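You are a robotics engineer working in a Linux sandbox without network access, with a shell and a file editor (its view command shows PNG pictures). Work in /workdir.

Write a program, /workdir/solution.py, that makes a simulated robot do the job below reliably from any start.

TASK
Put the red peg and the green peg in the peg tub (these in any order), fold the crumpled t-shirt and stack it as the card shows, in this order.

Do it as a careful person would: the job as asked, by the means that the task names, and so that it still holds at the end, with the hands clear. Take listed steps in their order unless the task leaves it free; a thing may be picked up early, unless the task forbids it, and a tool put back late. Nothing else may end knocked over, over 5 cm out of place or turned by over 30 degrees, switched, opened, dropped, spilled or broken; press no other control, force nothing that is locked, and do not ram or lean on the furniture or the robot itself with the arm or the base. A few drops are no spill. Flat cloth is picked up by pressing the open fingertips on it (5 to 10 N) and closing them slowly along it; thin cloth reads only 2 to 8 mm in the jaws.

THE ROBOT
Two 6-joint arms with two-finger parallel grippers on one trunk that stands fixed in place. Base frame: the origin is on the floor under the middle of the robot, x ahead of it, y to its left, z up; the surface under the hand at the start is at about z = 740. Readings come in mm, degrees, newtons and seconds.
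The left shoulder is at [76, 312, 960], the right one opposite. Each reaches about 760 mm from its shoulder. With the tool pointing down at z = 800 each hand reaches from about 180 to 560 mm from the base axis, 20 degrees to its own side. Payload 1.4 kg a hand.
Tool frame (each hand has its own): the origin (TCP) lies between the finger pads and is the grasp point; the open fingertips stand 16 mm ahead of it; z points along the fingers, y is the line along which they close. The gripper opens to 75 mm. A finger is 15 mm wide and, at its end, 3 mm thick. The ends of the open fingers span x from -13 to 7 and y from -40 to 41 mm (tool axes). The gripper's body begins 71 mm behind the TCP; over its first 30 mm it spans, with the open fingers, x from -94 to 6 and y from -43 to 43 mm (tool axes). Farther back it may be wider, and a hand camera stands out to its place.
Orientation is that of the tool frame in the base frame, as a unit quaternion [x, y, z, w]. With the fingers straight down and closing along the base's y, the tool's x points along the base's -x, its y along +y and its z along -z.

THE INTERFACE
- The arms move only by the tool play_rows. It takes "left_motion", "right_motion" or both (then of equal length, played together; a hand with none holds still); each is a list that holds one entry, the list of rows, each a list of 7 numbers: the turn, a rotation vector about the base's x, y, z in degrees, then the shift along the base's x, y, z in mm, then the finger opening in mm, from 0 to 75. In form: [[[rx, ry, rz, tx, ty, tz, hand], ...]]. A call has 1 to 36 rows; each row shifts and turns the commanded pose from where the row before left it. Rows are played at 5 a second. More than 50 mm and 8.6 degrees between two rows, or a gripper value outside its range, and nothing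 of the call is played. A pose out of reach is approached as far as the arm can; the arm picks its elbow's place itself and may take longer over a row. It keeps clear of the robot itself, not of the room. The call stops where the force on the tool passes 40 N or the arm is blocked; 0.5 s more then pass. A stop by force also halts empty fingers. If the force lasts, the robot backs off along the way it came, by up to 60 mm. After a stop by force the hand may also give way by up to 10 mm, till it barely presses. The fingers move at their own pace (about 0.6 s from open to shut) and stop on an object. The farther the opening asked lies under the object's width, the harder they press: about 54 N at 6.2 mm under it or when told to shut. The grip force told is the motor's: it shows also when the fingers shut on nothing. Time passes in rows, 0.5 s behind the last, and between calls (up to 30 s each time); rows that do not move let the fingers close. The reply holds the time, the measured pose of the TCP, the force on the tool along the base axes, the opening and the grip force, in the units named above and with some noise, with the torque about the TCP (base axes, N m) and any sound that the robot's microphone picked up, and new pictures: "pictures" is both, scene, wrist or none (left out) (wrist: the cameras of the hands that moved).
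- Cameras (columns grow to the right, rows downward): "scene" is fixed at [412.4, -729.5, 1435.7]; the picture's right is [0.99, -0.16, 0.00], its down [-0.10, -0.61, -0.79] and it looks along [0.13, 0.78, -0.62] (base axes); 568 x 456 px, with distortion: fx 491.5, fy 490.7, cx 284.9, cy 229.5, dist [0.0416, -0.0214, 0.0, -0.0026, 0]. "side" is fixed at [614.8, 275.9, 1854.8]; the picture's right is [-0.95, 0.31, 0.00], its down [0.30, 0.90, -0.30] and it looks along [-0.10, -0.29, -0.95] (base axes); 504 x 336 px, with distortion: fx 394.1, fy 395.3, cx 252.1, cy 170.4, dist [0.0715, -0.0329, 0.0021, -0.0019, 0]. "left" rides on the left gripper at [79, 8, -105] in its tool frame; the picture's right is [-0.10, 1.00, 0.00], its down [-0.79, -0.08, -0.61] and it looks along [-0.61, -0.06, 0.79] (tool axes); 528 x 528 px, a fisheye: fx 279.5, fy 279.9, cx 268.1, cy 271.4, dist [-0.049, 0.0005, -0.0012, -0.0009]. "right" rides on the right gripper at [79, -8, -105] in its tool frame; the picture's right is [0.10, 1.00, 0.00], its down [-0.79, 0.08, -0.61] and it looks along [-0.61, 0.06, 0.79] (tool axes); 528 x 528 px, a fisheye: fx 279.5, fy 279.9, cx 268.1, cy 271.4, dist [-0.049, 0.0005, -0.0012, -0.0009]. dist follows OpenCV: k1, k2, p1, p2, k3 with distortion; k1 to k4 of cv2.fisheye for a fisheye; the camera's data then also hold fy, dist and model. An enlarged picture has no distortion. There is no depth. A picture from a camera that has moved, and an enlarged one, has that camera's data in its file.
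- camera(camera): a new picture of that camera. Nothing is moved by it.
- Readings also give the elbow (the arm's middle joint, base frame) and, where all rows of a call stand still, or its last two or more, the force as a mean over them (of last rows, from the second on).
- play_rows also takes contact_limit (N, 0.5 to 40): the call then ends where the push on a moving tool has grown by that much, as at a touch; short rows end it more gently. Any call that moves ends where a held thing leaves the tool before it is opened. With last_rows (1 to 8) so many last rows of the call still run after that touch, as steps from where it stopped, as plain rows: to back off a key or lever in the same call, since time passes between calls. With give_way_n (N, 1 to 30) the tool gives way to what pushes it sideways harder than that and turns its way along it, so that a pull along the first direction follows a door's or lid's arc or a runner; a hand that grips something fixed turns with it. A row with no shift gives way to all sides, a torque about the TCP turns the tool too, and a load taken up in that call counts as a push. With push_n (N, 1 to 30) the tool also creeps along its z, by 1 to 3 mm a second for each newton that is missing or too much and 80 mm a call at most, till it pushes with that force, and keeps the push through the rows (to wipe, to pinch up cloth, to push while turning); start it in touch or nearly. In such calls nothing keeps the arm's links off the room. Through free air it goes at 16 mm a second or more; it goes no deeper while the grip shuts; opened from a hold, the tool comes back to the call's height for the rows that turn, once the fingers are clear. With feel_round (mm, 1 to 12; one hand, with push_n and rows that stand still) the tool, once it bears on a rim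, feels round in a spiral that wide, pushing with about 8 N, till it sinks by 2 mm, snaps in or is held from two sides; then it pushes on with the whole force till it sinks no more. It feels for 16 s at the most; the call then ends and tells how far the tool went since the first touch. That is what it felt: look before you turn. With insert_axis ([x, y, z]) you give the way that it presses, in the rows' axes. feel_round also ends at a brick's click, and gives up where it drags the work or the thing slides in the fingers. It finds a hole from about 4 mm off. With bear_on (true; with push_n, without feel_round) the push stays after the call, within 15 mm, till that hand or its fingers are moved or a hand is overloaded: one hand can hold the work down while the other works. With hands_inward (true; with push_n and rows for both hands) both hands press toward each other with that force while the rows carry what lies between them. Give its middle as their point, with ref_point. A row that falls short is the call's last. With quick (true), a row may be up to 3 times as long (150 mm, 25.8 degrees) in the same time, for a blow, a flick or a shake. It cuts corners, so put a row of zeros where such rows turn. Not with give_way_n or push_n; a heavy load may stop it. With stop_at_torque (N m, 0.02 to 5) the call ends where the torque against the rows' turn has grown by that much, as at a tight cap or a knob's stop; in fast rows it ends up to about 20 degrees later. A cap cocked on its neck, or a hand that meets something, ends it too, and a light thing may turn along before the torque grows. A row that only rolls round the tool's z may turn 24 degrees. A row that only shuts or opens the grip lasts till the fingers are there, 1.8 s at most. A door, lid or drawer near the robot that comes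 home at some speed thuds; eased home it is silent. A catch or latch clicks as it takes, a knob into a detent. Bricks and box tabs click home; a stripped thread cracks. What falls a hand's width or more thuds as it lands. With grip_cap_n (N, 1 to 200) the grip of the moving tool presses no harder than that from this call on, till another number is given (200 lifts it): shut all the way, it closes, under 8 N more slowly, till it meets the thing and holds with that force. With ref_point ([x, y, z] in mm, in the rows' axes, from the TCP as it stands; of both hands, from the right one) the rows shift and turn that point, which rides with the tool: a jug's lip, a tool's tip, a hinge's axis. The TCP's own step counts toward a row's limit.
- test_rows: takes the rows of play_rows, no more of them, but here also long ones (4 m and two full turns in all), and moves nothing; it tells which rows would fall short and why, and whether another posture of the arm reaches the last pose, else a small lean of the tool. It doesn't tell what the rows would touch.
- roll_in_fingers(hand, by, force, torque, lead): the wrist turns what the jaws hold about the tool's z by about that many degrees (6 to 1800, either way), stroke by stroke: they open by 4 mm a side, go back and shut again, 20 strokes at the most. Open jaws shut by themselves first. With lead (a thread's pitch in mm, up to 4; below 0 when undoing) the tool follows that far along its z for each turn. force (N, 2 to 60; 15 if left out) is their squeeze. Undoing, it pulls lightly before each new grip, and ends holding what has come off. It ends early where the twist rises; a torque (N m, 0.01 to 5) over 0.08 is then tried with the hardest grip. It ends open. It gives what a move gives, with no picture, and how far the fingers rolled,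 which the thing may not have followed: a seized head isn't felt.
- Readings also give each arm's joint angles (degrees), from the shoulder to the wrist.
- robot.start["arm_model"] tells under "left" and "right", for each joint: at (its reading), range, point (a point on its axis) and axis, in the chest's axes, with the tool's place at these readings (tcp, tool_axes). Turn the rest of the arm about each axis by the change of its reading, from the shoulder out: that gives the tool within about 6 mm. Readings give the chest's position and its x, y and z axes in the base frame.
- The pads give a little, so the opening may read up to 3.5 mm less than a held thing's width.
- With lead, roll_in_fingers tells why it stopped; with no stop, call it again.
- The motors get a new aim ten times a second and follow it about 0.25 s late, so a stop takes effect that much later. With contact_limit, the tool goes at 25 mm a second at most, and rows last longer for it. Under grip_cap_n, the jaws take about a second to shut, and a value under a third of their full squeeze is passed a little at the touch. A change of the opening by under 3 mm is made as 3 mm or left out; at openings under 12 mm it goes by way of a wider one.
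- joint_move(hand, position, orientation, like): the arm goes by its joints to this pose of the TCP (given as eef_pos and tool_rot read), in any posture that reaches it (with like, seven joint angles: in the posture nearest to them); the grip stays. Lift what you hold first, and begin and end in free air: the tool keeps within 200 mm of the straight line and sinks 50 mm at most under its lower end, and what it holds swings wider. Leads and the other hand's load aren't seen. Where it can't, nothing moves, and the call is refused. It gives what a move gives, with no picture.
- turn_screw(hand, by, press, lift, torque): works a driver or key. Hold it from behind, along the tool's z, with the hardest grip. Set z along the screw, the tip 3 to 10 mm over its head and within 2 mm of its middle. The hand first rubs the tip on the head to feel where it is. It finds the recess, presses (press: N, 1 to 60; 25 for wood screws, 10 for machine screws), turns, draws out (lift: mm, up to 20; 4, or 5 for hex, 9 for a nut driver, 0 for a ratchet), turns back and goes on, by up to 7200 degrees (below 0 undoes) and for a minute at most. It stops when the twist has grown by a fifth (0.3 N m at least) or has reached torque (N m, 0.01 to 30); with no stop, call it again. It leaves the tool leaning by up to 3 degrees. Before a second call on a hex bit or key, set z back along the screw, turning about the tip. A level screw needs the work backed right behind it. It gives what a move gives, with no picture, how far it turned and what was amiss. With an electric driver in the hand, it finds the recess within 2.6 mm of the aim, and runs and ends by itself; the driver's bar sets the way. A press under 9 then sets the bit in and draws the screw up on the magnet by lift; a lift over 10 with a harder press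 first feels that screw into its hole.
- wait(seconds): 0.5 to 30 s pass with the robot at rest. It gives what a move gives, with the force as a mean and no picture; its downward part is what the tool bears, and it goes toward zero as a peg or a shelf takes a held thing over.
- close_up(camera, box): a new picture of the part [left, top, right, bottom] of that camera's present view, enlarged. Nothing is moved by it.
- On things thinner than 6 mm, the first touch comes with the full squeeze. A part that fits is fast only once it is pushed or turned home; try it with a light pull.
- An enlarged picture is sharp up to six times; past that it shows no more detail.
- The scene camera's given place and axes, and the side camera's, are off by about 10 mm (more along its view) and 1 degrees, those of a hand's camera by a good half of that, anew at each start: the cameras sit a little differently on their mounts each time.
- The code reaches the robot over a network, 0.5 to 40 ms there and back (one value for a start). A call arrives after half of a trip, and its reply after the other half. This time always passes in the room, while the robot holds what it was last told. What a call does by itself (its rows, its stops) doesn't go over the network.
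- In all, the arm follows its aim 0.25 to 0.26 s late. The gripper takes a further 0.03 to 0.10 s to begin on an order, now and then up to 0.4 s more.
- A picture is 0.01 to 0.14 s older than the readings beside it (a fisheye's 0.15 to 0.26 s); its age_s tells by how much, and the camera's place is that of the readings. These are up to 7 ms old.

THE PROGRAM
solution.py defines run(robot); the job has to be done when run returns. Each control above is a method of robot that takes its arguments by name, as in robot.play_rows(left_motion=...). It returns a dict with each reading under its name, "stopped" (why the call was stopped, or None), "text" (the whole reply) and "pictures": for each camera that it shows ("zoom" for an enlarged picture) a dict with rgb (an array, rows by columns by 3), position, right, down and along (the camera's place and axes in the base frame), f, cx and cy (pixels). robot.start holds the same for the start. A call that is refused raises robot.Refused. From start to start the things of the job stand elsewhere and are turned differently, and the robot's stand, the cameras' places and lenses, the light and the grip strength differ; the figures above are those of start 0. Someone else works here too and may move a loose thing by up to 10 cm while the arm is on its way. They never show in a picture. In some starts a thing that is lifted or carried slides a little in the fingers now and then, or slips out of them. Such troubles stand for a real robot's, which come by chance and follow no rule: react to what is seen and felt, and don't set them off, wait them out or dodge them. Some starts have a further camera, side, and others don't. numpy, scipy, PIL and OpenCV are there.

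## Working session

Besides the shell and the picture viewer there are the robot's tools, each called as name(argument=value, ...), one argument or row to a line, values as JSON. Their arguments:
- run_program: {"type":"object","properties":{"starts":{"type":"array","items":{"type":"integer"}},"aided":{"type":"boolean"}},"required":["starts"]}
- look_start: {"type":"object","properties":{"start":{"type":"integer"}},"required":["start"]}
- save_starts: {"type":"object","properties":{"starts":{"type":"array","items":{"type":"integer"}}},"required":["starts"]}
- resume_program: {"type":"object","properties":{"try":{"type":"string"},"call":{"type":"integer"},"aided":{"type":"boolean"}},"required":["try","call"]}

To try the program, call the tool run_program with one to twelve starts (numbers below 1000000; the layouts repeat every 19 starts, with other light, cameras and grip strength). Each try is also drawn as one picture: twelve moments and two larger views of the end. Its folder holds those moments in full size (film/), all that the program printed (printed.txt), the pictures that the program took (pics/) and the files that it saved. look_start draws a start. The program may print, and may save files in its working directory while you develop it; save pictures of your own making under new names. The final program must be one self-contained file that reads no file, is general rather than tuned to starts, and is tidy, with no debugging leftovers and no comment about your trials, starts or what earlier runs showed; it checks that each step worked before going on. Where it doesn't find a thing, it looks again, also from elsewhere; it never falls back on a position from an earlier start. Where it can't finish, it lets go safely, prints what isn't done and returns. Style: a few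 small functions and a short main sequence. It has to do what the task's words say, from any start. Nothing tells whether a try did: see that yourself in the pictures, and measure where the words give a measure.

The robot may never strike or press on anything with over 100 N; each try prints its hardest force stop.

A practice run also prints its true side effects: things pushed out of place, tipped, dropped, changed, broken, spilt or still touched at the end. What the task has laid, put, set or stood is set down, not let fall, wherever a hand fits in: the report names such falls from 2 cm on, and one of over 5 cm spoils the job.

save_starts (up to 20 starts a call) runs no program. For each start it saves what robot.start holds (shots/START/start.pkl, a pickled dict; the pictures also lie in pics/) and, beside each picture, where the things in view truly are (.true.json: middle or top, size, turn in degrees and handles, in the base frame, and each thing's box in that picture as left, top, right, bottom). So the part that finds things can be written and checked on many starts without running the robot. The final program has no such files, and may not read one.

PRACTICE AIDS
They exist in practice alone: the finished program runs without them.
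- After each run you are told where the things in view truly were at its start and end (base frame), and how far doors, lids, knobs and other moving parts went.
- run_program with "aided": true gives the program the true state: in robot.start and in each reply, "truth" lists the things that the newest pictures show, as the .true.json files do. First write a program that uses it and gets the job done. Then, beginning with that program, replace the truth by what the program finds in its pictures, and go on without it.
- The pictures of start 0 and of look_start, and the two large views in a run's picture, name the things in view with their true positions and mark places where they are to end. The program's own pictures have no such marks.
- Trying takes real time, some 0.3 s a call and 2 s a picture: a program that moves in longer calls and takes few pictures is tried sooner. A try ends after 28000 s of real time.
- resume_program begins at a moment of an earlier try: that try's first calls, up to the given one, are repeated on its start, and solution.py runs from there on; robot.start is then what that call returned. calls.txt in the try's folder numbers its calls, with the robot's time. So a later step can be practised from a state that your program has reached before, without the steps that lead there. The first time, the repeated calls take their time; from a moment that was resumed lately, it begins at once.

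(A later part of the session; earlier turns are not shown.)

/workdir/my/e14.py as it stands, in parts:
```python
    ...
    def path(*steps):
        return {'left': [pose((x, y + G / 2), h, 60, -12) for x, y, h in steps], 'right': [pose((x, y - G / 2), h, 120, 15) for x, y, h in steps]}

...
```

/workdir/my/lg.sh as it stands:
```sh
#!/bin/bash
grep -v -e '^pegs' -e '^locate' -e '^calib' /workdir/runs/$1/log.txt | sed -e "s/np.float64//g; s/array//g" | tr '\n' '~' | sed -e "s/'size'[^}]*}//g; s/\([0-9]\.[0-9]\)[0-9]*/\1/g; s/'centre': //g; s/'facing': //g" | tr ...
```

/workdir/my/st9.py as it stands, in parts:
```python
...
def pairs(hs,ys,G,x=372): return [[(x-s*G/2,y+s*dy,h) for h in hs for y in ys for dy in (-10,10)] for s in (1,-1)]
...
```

```bash
cd /workdir; my/lg.sh 043_start12 330; H=18 G="(230,-340),(560,60)" python3 my/show.py 0.9 2 'runs/043_start12/k*packet.pkl' 'runs/043_start12/k*trail.pkl'; cp my/a.png /tmp/a1.png; H=52 G="(160,-110),(490,290)" python3 my/show.py 0.9 1 'runs/043_start12/k*pile.pkl'; cat > my/join.py <<'E'
import sys
from PIL import Image
ims=[Image.open(f) for f in sys.argv[2:]]; H=sys.argv[1]=='h'
c=Image.new('RGB',(sum(i.width for i in ims),max(i.height for i in ims)) if H else (max(i.width for i in ims),sum(i.height for i in ims))); o=0
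for i in ims: c.paste(i,(o,0) if H else (0,o)); o+=i.width if H else i.height
c.save('/workdir/my/a.png')
E
python3 my/join.py h /tmp/a1.png my/a.png
```

```text
  [220.4|4] r [ 400 -109 1015] e[-1  1  0  0  0  0] F[6 4 5] w75.0 f0 l [235 295 962] e[0 0 2 0 0 0] F[ 2 -1  1] w74.8 f0
## 1 packet t=221.4 open 0.2 top 780.0 [[365, -270, 743], [385, -276, 744], [328, -203, 758], [414, -152, 745], [383, -266, 742]]
packet [ 383.2 -181.3  -94.3] 0.1 190 [[-100, -100, -101, -96, -91, -85, -75], [94, 96, 92, 90, 89, 91, 89]] [[115, 114, 114, 114, 113, 116], [303, 313, 311, 320, 328, 316]]
  [223.4|10] l [289  12 871] e[ 1 -2  1  0  0  0] F[ 0 -1  0] w43.8 f0 r [ 517 -100  893] e[ 0 -2  3  0  0  0] F[-2 -1  1] w44.0 f0
  [224.4|12] l [302 -85 819] e[ 3  1 -1  0  1  0] F[-5  6  0] w43.8 f0 r [ 481 -100  822] e[ 4 -2  2  0  0  0] F[10  4  0] w44.0 f0
pinch {'left': ([298.5, -85.9, 740. ,  46. ,  -3. ,  -9. ,  44. ]), 'right': ([476.8, -98.7, 740. , 105. ,  16. ,   9. ,  44. ])}
  [225.7|22] l [302 -89 750] e[ 3 -3  7 -1 -1  0] F[0 1 3] w43.8 f0 r [480 -99 748] e[ 3  0  6  0 -1  0] F[ 0 -1  3] w44.0 f0
  [227.4|37] l [307 -96 751] e[  8 -10  11  -3  -2   0] F[0 0 2] w5.5 f57 r [478 -99 743] e[ 1 -1  5  0  0  0] F[-4 -2  3] w0.0 f43
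  [228.8|48] r [475 -99 767] e[-2  0 -7  0  1 -1] F[-3 -2 -1] w40.0 f0
pinch {'right': ([ 471.7, -103.2,  740. ,  105. ,   16. ,    9. ,   56. ])}
  [230.1|59] r [ 474 -101  748] e[2 2 6 0 0 0] F[-1 -1  1] w56.0 f0
  [231.8|73] r [486 -97 743] e[13  6 10  2 -3  0] F[2 1 2] w0.0 f44
  [233.1|83] r [ 469 -102  763] e[-3  0 -6  0  1  0] F[-3  0 -1] w40.0 f0
pinch {'right': ([ 466.5, -107.6,  740. ,  105. ,   16. ,    9. ,   68. ])}
  [234.4|94] r [ 469 -104  748] e[2 3 6 1 0 0] F[-9 -3  2] w68.0 f0
  [236.2|109] r [487 -98 742] e[19  9 15  2 -4  1] F[2 0 4] w0.0 f43
  [237.7|122] l [299 -83 799] e[ 1  3 -1  0  0  0] F[ 0 -1 -3] w39.5 f0 r [ 465 -105  784] e[-2  2 -4  0  1  0] F[-1 -1 -1] w40.0 f0
stacked False
  [239.4|133] l [ 325   88 1010] e[-2  0 -5  0  0  0] F[-2  1 -1] w75.0 f0 r [ 282 -451  960] e[ 1 -1  0  0  0  0] F[ 2 -3  2] w75.0 f0
## 2 pile t=240.4 open 0.2 top 783.0 [[369, -269, 744], [390, -275, 743], [329, -201, 758], [413, -149, 745], [387, -264, 742]]
over [[-68.0, 103.0], [-353.0, -142.0]]
overhang 258.4
[{'name': 'yellow t-shirt', [378.0, -169.0, 752.0], 'corners': [[457.0, -85.0, 753.0], [291.0, -85.0, 755.0], [292.0, -251.0, 747.0], [463.0, -269.0, 745.0]], 'top_z': 783.0, 'own_corners': [[369.0, -269.0, 744.0], [390.0, -275.0, 743.0], [329.0, -201.0, 758.0], [413.0, -149.0, 745.0]], 'lies_open': 0.2, 'neck': [387.0, -264.0, 
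```

View /workdir/my/a.png

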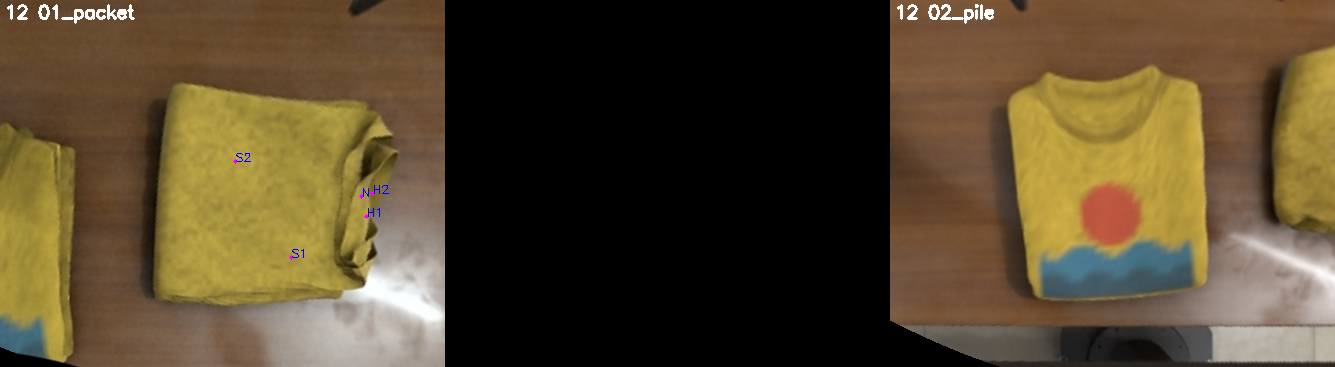

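```bash
cd /workdir; cat > /tmp/s10.py <<'E'
import sys; sys.path.insert(0,"/workdir/my"); from st9 import *
for nm,out in Pool(2).imap(search,[('y%d'%y,*pairs((0,85),(-75,-110),165,380),((30,38,46,54,62),range(-8,25,4),(-6,)),((y,),range(-8,37,4),(0,-5))) for y in (120,128,135,142)]):
    print(nm)
    for r in out: print('   ',r)
E
python3 /tmp/s10.py
```

```text
y120
    (41, (54, 0, -6), (120, 24, 0), [40, 50, 40, 52, 40, 50, 40, 52])
    (36, (54, 4, -6), (120, 20, 0), [35, 51, 35, 51, 35, 51, 35, 51])
    (37, (62, -4, -6), (120, 20, 0), [40, 48, 37, 49, 40, 48, 37, 49])
    (42, (62, 0, -6), (120, 24, 0), [45, 53, 42, 54, 45, 53, 42, 54])
    (36, (62, 4, -6), (120, 20, 0), [37, 55, 35, 51, 37, 55, 35, 51])
y128
    (41, (54, 0, -6), (128, 24, 0), [41, 47, 41, 49, 41, 47, 41, 49])
    (37, (62, -4, -6), (128, 20, 0), [40, 43, 37, 45, 40, 43, 37, 45])
    (43, (62, 0, -6), (128, 24, 0), [46, 51, 42, 52, 46, 51, 42, 52])
    (35, (62, 0, -6), (128, 20, 0), [38, 51, 34, 52, 38, 51, 34, 52])
    (40, (46, 0, -6), (128, 28, 0), [39, 43, 39, 46, 39, 43, 39, 46])
y135
    (36, (62, 0, -6), (135, 20, 0), [39, 47, 35, 51, 39, 47, 35, 51])
    (43, (54, 0, -6), (135, 24, 0), [42, 44, 43, 51, 42, 44, 43, 51])
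    (39, (62, -4, -6), (135, 20, 0), [42, 40, 38, 43, 42, 40, 38, 43])
    (41, (62, 0, -6), (135, 24, 0), [47, 48, 44, 54, 47, 48, 41, 54])
    (37, (46, 0, -6), (135, 28, 0), [41, 44, 42, 51, 41, 44, 36, 51])
y142
    (36, (54, 0, -6), (142, 20, 0), [35, 45, 36, 51, 35, 45, 36, 51])
    (36, (62, 0, -6), (142, 20, 0), [40, 49, 37, 53, 40, 49, 35, 53])
    (37, (54, -4, -6), (142, 20, 0), [37, 37, 36, 42, 37, 37, 36, 42])
    (40, (62, -4, -6), (142, 20, 0), [44, 41, 40, 46, 44, 41, 40, 46])
    (39, (54, -4, -6), (142, 24, 0), [45, 39, 46, 46, 44, 39, 41, 46])
```

```bash
cd /workdir; ls my; wc -l my/*.py
```

```text
a.png
after.py
b.png
ba.py
build.sh
c1.py
c2.py
c3.py
c4.py
c5.py
c6.py
cam.py
caps.npy
caps.npz
caps2.npz
chain.py
coll.py
d1.py
d2.py
d3.py
d4.py
d5.py
d6.py
d7.py
d8.py
dev.py
dr.py
e1.py
e10.py
e11.py
e12.py
e13.py
e14.py
e15.py
e16.py
e2.py
e3.py
e4.py
e5.py
e6.py
e7.py
e8.py
e9.py
fold.py
join.py
kin.py
last.py
ld.py
lg.sh
lib.py
m1.py
m2.py
m3.py
maps.py
mirror.py
mk.sh
mkx.sh
mock.py
motion.py
o1
o2
old
pegs.py
pics.py
pk.py
rig.py
rv.py
scene0.png
scene1.png
see.py
shirt.py
show.py
side0.png
side1.png
spread.py
st1.py
st2.py
st3.py
st4.py
st5.py
st6.py
st7.py
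st8.py
st9.py
sv.py
t1.py
t2.py
t3.py
t4.py
t5.py
t6.py
t7.py
t8.py
t9.py
tab.py
things.py
tops.py
x0.py
x1.py
x2.py
x3.py
x4.py
     9 my/after.py
    84 my/ba.py
     8 my/c1.py
    52 my/c2.py
    11 my/c3.py
    20 my/c4.py
    13 my/c5.py
    46 my/c6.py
    49 my/cam.py
    13 my/chain.py
    11 my/coll.py
    10 my/d1.py
    19 my/d2.py
    21 my/d3.py
    12 my/d4.py
    14 my/d5.py
     9 my/d6.py
    16 my/d7.py
    14 my/d8.py
    60 my/dev.py
    22 my/dr.py
    28 my/e1.py
    34 my/e10.py
    41 my/e11.py
    34 my/e12.py
    27 my/e13.py
    24 my/e14.py
    19 my/e15.py
    31 my/e16.py
    96 my/e2.py
    14 my/e3.py
   168 my/e4.py
    13 my/e5.py
    37 my/e6.py
    11 my/e7.py
    25 my/e8.py
    27 my/e9.py
   150 my/fold.py
     6 my/join.py
   119 my/kin.py
     7 my/last.py
    11 my/ld.py
   141 my/lib.py
     8 my/m1.py
    33 my/m2.py
    71 my/m3.py
    22 my/maps.py
     8 my/mirror.py
    42 my/mock.py
   104 my/motion.py
    86 my/pegs.py
     3 my/pics.py
     5 my/pk.py
   163 my/rig.py
    19 my/rv.py
   203 my/see.py
    87 my/shirt.py
    21 my/show.py
   159 my/spread.py
    22 my/st1.py
    15 my/st2.py
    23 my/st3.py
    24 my/st4.py
    28 my/st5.py
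    22 my/st6.py
    26 my/st7.py
    20 my/st8.py
    27 my/st9.py
    25 my/sv.py
    13 my/t1.py
    30 my/t2.py
    24 my/t3.py
    20 my/t4.py
     9 my/t5.py
    27 my/t6.py
     5 my/t7.py
    15 my/t8.py
    14 my/t9.py
    14 my/tab.py
    97 my/things.py
    16 my/tops.py
    38 my/x0.py
    19 my/x1.py
    19 my/x2.py
    21 my/x3.py
    11 my/x4.py
  3234 total
```

```bash
cd /workdir; cat my/fold.py
```

```text
# ---------------------------------------------------------------- folding and stacking

AT_HEM = {'left': (-115, 12, 0), 'right': (-68, -6, 0)}
HEM_UP = {'left': (-120, 18, 10), 'right': (-68, -6, 0)}
AT_FOLD = {'left': (46, -3, -9), 'right': (105, 16, 9)}
RAISED = {'left': (35, 0, -16), 'right': (105, 35, 0)}
TURNING = {'left': (-10, 10, -12), 'right': (92, 28, -6)}
TURNED = {'left': (-32, 14, -6), 'right': (70, 30, -8)}
ABREAST = {'left': (-50, 16, 0), 'right': (55, 33, -10)}
BACKWARD = {'left': (-58, 8, -24), 'right': (55, 2, 28)}
OVER_THE_FOLD = ((0, 0.96), (0.7, 0.55), (1, 0.12))
FOLDED = np.array([(-96, 110), (96, 110), (96, 320), (-96, 320)])
STACKED = (229, 189, 52, 0)
VARIANT = ['tug']  # dev


def flip(rig, hand, edge, end, blocks, tug=(0, 0)):
    """Turns a flap over, so that a place on its edge comes to lie at end; a tug on the way down draws the rest of it in."""
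    if take_edges(rig, {hand: (edge, unit(end - edge))}, blocks, 22, 30):
        spot, radius = rig.aim[hand], length(end - edge) / 2
        rig.go({hand: [pose(spot[:2] + share * (end - spot[:2]) + pull * np.array(tug), max(18, height * radius), spot[3], (1 - share) * spot[4])
                       for share, height, pull in ((0.12, 0.42, 0), (0.5, 0.85, 0.4), (0.85, 0.55, 1), (1, 0, 0))]}, 150)
        rig.let_go([hand], 30)


def fold_sides(rig, shirt, flat, blocks):
    """Turns the far side in by its sleeve, and then the hem's corners that haven't followed; gives the strip if its sides are straight."""
    near, reach = np.median(shirt.sides(flat, range(300, 400, 20))[:, 0]), shirt.sides(flat, [325])[0, 1]
    folds = {'left': near, 'right': np.clip(near + 2 * HALF_WIDTH - 2, 80, 104)}
    log('far', folds, round(reach))  # dev
    end = flat.place((2 * folds['right'] + 10 - reach, 340))
    if VARIANT[0] == 'hem':  # dev
        u, v = flat.own(shirt.hem_corner(flat, 1))  # dev
        flip(rig, 'right', flat.place((u, v + 15)), flat.place((2 * folds['right'] - u, 25)), blocks)  # dev
        shirt = see_shirt(rig, blocks)  # dev
        reach = shirt.sides(flat, [320])[0, 1]  # dev
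    flip(rig, 'right', flat.place((reach, 325)), end, blocks, (VARIANT[0] == 'tug') * 25 * flat.axes[1])
    shirt = see_shirt(rig, blocks)
    for hand in ('right', 'left'):
        side = -SIDES[hand]
        u, v = flat.own(shirt.hem_corner(flat, side))
        log('strip', shirt.sides(flat, range(20, 420, 40)).T.astype(int).tolist(), hand, round(u), round(v))  # dev
        if side * (u - folds[hand]) > 14:
            rig.dash({other(hand): PARK[other(hand)]})
            flip(rig, hand, flat.place((u, v + 15)), flat.place((2 * folds[hand] - 10 * side - u, 10)), blocks)
            shirt = see_shirt(rig, blocks)
    log('strip', shirt.sides(flat, range(20, 420, 40)).T.astype(int).tolist())  # dev
    sides = shirt.sides(flat, range(40, 390, 20))
    return shirt if np.all(abs(sides - np.median(sides, 0)) < 24) and np.all(abs(np.diff(sides) - 2 * HALF_WIDTH) < 26) else None


def take_corners(rig, shirt, flat, turns, opening):
    """Takes all layers at the two corners of the folded shirt's end away from the collar, the near one with the left hand."""
    def spot_for(hand, deeper):
        side, inset = -SIDES[hand], opening / 4 + deeper / 2.5
        v = shirt.sides(flat, middle + side * np.array([15, 35, 55]), 0)[:, 0].max()
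        u = shirt.sides(flat, [v + 20])[0, int(side > 0)]
        return pose(flat.place((u - side * (inset - 1), v + inset)), 0, *turns[hand], grip=min(OPEN, opening + deeper))

    middle = flat.own(shirt.places)[:, 0].mean()
    rig.dash({'left': moved(spot_for('left', 0), -10, 100, 130), 'right': moved(spot_for('right', 0), 40, 0, 150)})
    return take(rig, BASE, spot_for, 80)


def fold_in_half(rig, strip, flat, blocks):
    """Lifts the hem, draws the strip along by it till its collar is in reach of both hands, looks where that is and lays the hem on the shoulders."""
    if not take_corners(rig, strip, flat, AT_HEM, 36):
        return False
    held = {hand: flat.own(rig.tip(hand)[:2]) for hand in BASE}
    outline, middle = flat.own(hull(strip.places)), np.mean(list(held.values()), 0)
    drawn = np.array([415, min(62, free_y(blocks, 490) + 97)]) - flat.place(middle)
    laid = rig.go({hand: [pose(flat.place(uv) + share * drawn, height, *HEM_UP[hand]) for share, height in ((0.1, 50), (1, 170))] for hand, uv in held.items()}, 140)
    if laid:
        view = rig.look('right')
        snap(rig, 'drawn', view, blocks)  # dev
        beyond = WORK.points()[..., 1] < rig.tip('right')[1] - 210
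        misfit, now = Shirt(view, blocks).fit(outline, flat.x + np.r_[drawn - 65 * flat.axes[1], 0], beyond)
        shift = strip.sides(flat, range(300, 400, 20)).mean() - middle[0]
        crease = (outline[:, 1].max() - 36) / 2
        log('half', held, drawn, flat.x, now.x, '%.3f' % misfit, round(shift), round(crease))  # dev
        laid = rig.go({hand: [pose(now.place((u + shift, crease + along * (crease - v))), height * crease, *HEM_UP[hand]) for along, height in OVER_THE_FOLD]
                       for hand, (u, v) in held.items()}, 140)
    rig.let_go(BASE, 34, None if laid else 60, 55)
    rig.dash({'left': PARK['left']})
    return laid


def look_down(rig, hand, xy, yaw):
    """A view from above a place."""
    rig.dash({hand: pose(xy, 275, yaw, grip=OPEN), other(hand): PARK[other(hand)]})
    return rig.look(hand)


def see_packet(rig, fold, blocks):
    """The folded shirt and where it lies, if it is square and of the pile's width."""
    view = look_down(rig, 'right', fold + (15, -25), -25)
    snap(rig, 'packet', view, blocks)  # dev
    shirt = Shirt(view, blocks, 18)
    misfit, flat = shirt.fit(FOLDED, np.r_[shirt.places.mean(0), -95], shirt.mask | True)
    width = np.median(np.diff(shirt.sides(flat, range(130, 290, 20))))
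    log('packet', flat.x, '%.3f' % misfit, round(width), shirt.sides(flat, range(120, 320, 30)).T.astype(int).tolist(), shirt.sides(flat, range(-75, 76, 30), 0).T.astype(int).tolist())  # dev
    return (shirt, flat) if misfit < 0.2 and abs(width - STACKED[1]) < 28 else None


def see_pile(rig, pile):
    view = look_down(rig, 'left', pile.centre, 0)
    snap(rig, 'pile', view, [pile])  # dev
    return view


def swing(rig, steps, gap):
    """Takes both hands through steps (middle, height, heading from the right hand to the left, the tools' turns); tells whether they still hold the shirt."""
    return rig.go({hand: [pose(np.maximum(middle + side * gap / 2 * way(across), (185, -np.inf)), height, *turns[hand]) for middle, height, across, turns in steps]
                   for hand, side in SIDES.items()}, 180) and all(holds(rig, hand) for hand in BASE)


def roll_onto(rig, pile, blocks):
    """Drags the shirt, held at its fold, onto the pile till its collar is at the pile's, and rolls it over; its end stays down, which keeps the flaps shut."""
    left, right = rig.tip('left')[:2], rig.tip('right')[:2]
    start, gap, across = (left + right) / 2, length(left - right) + 6, pile.facing + 90
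    if not swing(rig, [(start + (0, 5), 80, 180, AT_FOLD), (start + (-10, 50), 152, 180, RAISED)], gap):
        return False
    view = rig.look('left')
    snap(rig, 'trail', view, blocks)  # dev
    trail = start[1] + 50 - np.percentile(Shirt(view, blocks, 6).places[:, 1], 1)
    log('stack', start, gap, round(trail), pile.centre, pile.facing, across)  # dev
    far = np.clip(100 + trail, 190, 260)
    over = lambda ahead, aside=0: pile.centre + (ahead, aside) @ pile.axes
    legs = ([(over(25, -70), 160, 172, RAISED), (over(65, 0), 170, across + 55, TURNING), (over(135, 12), 180, across + 18, TURNED), (over(far), 194, across, ABREAST)],
            [(over(120), 200, across, ABREAST), (over(-10), 180, across, ABREAST), (over(-65), 115, across, BACKWARD), (over(-94), 60, across, BACKWARD)])
    return all(swing(rig, leg, gap) and not peek(rig, 'leg') for leg in legs)


def stack(rig, shirt, flat, pile, blocks):
    if not take_corners(rig, shirt, flat, AT_FOLD, 44):
        return False
    log('held', flat.own(rig.tip('left')[:2]), flat.own(rig.tip('right')[:2]))  # dev
    laid = roll_onto(rig, pile, blocks)
    rig.let_go(BASE, 34, None if laid else 80)
    return laid


def overhang(view, pile):
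    """How far the cloth on the pile sticks out beyond it."""
    places = max(blobs(agreed([view], 'cloth', STACKED[2]), 20000), key=len, default=None)
    if places is not None:  # dev
        log('over', np.percentile((places - pile.centre) @ pile.axes.T, (0.2, 99.8), 0).T.round().tolist())  # dev
    return np.inf if places is None else np.percentile(Block(pile.centre + 5 * pile.axes[0], pile.facing, STACKED).distance(places), 99.8)
```

```bash
cd /workdir; cat my/spread.py
```

```text
# ---------------------------------------------------------------- spreading the shirt

TWIST = {'left': (-50, 33), 'right': (-100, 100)}
SIDES = {'left': 1, 'right': -1}
TRAILS = {'left': ((-420, 540), (-690, 545), (-400, 275), (-115, 22)), 'right': ((-330, 540), (-100, 545), (-135, 460), (-380, 240), (-625, 22))}
HALF_WIDTH = 92.0
PATIENCE = 700.0
LAY = ((597, 385), (592, 339), (509, 248), (399, 138), (262, 14))
TURN_IN = ((12, -4, 22), (45, -10, 36), (82, -14, 22), (100, -15, 4))


def see_shirt(rig, blocks, height=3):
    view = rig.overview('right')
    snap(rig, None, view, blocks)  # dev
    return Shirt(view, blocks, height)


def moved(waypoint, x=0.0, y=0.0, z=0.0, grip=None):
    return np.r_[waypoint[:3] + (x, y, z), waypoint[3:6], waypoint[6] if grip is None else grip]


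def grasp_pose(hand, edge, inward, bite, opening, blocks):
    """The waypoint from which the fingers gather a bite of cloth from its edge, or None if it is out of reach."""
    xy = edge + (bite - opening / 2) * inward
    turned = stance(hand, at(xy, -4), heading(inward) + 90, 0.4, blocks, leans=(0,))[1]
    return turned and pose(xy, 0, *turned, grip=opening)


def free_y(blocks, x):
    """How far to the left the table is free, up to an x."""
    return min(block.corners()[:, 1].min() for block in blocks if block.corners()[:, 0].min() < x)


def holds(rig, hand):
    return 0.7 < rig.width(hand) < 20


def pinch(rig, spots, press):
    """Presses the open fingertips on the cloth at these waypoints and closes them along it; an arm that reaches far is soft, and presses deeper."""
    log('pinch', spots)  # dev
    if rig.go({hand: [moved(spot, z=36), moved(spot, z=2)] for hand, spot in spots.items()}, [220, 60]):
        depth = {hand: np.clip(press * (length(spot[:2] - BASE[hand][:2]) / 470) ** 2, 11, 22) for hand, spot in spots.items()}
        low = {hand: moved(spot, z=max(rig.tip(hand)[2] - spot[2], 0) - depth[hand]) for hand, spot in spots.items()}
        steps = ((2, None), (0.8, None), (-1.6, 0), (-0.4, 0), (0.8, 0))
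        if not rig.go({hand: [moved(spot, z=by, grip=grip) for by, grip in steps] for hand, spot in low.items()}, [70, 6.5, 6.5, 6.5, 6.5]):
            rig.grip(spots, 0)


def take(rig, hands, spot_for, hover=130):
    """Pinches the cloth with each hand, biting and pressing deeper where one came up empty; spot_for gives the waypoints."""
    if not rig.dash({hand: moved(spot_for(hand, 0), z=hover) for hand in hands}):
        return False
    empty = hands
    for deeper in (0, 12, 24):
        spots = {hand: spot_for(hand, deeper) for hand in empty}
        if any(spot is None for spot in spots.values()):
            break
        if deeper:
            rig.let_go(empty, 40, rise=36)
        pinch(rig, spots, 11 + deeper / 2)
        if not (empty := [hand for hand in hands if not holds(rig, hand)]):
            return True
    rig.let_go(hands, 40, rise=hover - 20)
    return False


def take_edges(rig, edges, blocks, bite, opening):
    """Pinches the cloth at edges (a place on the outline and the way into the cloth), if the hands get there."""
    def spot_for(hand, deeper):
        return grasp_pose(hand, *edges[hand], bite + deeper, min(OPEN, opening + deeper), blocks)

    spots = {hand: spot_for(hand, 0) for hand in edges}
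    return (all(spot is not None for spot in spots.values()) and rig.can({hand: [moved(spot, z=130), moved(spot, z=2)] for hand, spot in spots.items()})
            and take(rig, edges, spot_for))


def carry(rig, steps, gap, left_y, speed=220):
    """Takes both hands, abreast and a gap apart, through steps (x, height); the tools turn with the line between them."""
    turned = wrap(90 - heading(rig.aim['left'] - rig.aim['right']))
    places = {hand: [((x, y), height) for x, height in steps] for hand, y in zip(BASE, (left_y, left_y - gap))}
    return rig.go({hand: [pose(xy, height, bearing(hand, xy) + np.clip(rig.aim[hand][3] + turned - bearing(hand, xy), *TWIST[hand])) for xy, height in places[hand]]
                   for hand in BASE}, speed)


def stretch(rig, height, left_y):
    """Lifts the shirt by both hands to a height and draws them apart till it is taut; gives the gap between them, or None."""
    gap = length(rig.aim['left'][:2] - rig.aim['right'][:2]) - 20
    rig.go({hand: moved(rig.aim[hand], z=70) for hand in BASE})
    while carry(rig, [(420, height)], gap, left_y):
        lag = gap - (rig.tip('left') - rig.tip('right'))[1]
        log('stretch', round(gap), round(lag), np.round(rig.last['left_force']), np.round(rig.last['right_force']))  # dev
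        if lag > 9 or gap > 480:
            return gap - 2.5 * max(lag - 6, 0)
        gap += 25


def spread_out(rig, ends, blocks):
    """Hangs the shirt from two places and lays it down toward the robot; tells whether the hands got hold of it."""
    if not take_edges(rig, ends, blocks, 36, 46):
        return False
    gap = stretch(rig, 440, -160)
    laid = gap and carry(rig, ((595, 440), (570, 360), (410, 180), (258, 20)), gap, -160)
    rig.let_go(BASE, 44, None if laid else 60)
    return True


def string_out(rig, shirt, tips, side, blocks):
    """Hangs the shirt from the first of the tips in reach and trails it over the table, so that this tip ends up at one side and the corner farthest from it at the other."""
    if any(take_edges(rig, {'right': shirt.edge(tip)}, blocks, 42, 60) for tip in tips[:4]):
        path = [pose((340, y), height, bearing('right', (340, y))) for y, height in TRAILS[side]]
        laid = rig.go({'right': [moved(rig.aim['right'], z=140), *path]})
        rig.let_go(['right'], 50, None if laid else 60)


def turn_over(rig, shirt, flat, hem, blocks):
    """Hangs the shirt from a hem corner and the shoulder of the same side, so that this side falls in, and lays it down the other way up; tells whether the hands got hold of it."""
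    shoulder = flat.place((HALF_WIDTH + 18, shirt.sides(flat, [HALF_WIDTH + 18], 0)[0, 1]))
    if not take_edges(rig, {'left': hem, 'right': (shoulder, -flat.axes[1])}, blocks, 26, 36):
        return False
    left_y = min(-110, free_y(blocks, 480) - 60)
    gap = stretch(rig, 400, left_y)
    log('turn', hem, shoulder, gap and round(gap))  # dev
    laid = gap and carry(rig, LAY, gap - 12, left_y, 200) and rig.go({'left': [moved(rig.aim['left'], *step) for step in TURN_IN]}, 140)
    rig.let_go(BASE, 32, None if laid else 60)
    return True


def ready_to_fold(shirt, flat):
    """Whether the shirt lies smooth and face down, with its near shoulder turned in at the right place."""
    near, far = shirt.sides(flat, range(300, 400, 20))[:, 0], shirt.sides(flat, range(30, 220, 30))[:, 1]
    log('near', shirt.sides(flat, range(20, 420, 40)).T.astype(int).tolist(), shirt.sides(flat, range(-90, 150, 20), 0).T.astype(int).tolist())  # dev
    return not shirt.shows_print and np.all(abs(near + HALF_WIDTH) < 28) and np.all(abs(far - 160) < 16)


def lay_face_down(rig, blocks):
    """Spreads the shirt by its ends till it lies face down with its near side in; gives it and where it lies, or None."""
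    trailing = None
    for count in itertools.count():
        if rig.last['time_s'] > PATIENCE:
            return None
        shirt = see_shirt(rig, blocks)
        shape, misfit, flat = shirt.recognise()
        ends = {hand: shirt.edge(shirt.tips(way(90 * side))[0]) for hand, side in SIDES.items()}
        if shape == 'flat' and misfit < 0.033 and ready_to_fold(shirt, flat):
            return shirt, flat
        if (turn_over(rig, shirt, flat, ends['left'], blocks) if shape == 'diagonal' else
                trailing and length(ends['left'][0] - ends['right'][0]) > 420 and spread_out(rig, ends, blocks)):
            trailing = None
            continue
        tips, side = shirt.tips(way(90 * SIDES[trailing] if trailing else -50 - 7 * (count % 3))), 'right'
        if shape in ('flat', 'yokeless', 'mirrored'):
            hem = 1 if shirt.shows_print and shape != 'mirrored' else -1
            tips, side = [shirt.hem_corner(flat, hem), *tips], 'left'
        elif not trailing and shirt.area < 60000:
            tips, side = shirt.tips(way(-90)), 'left'
        string_out(rig, shirt, tips, side, blocks)
        trailing = other(side)
```

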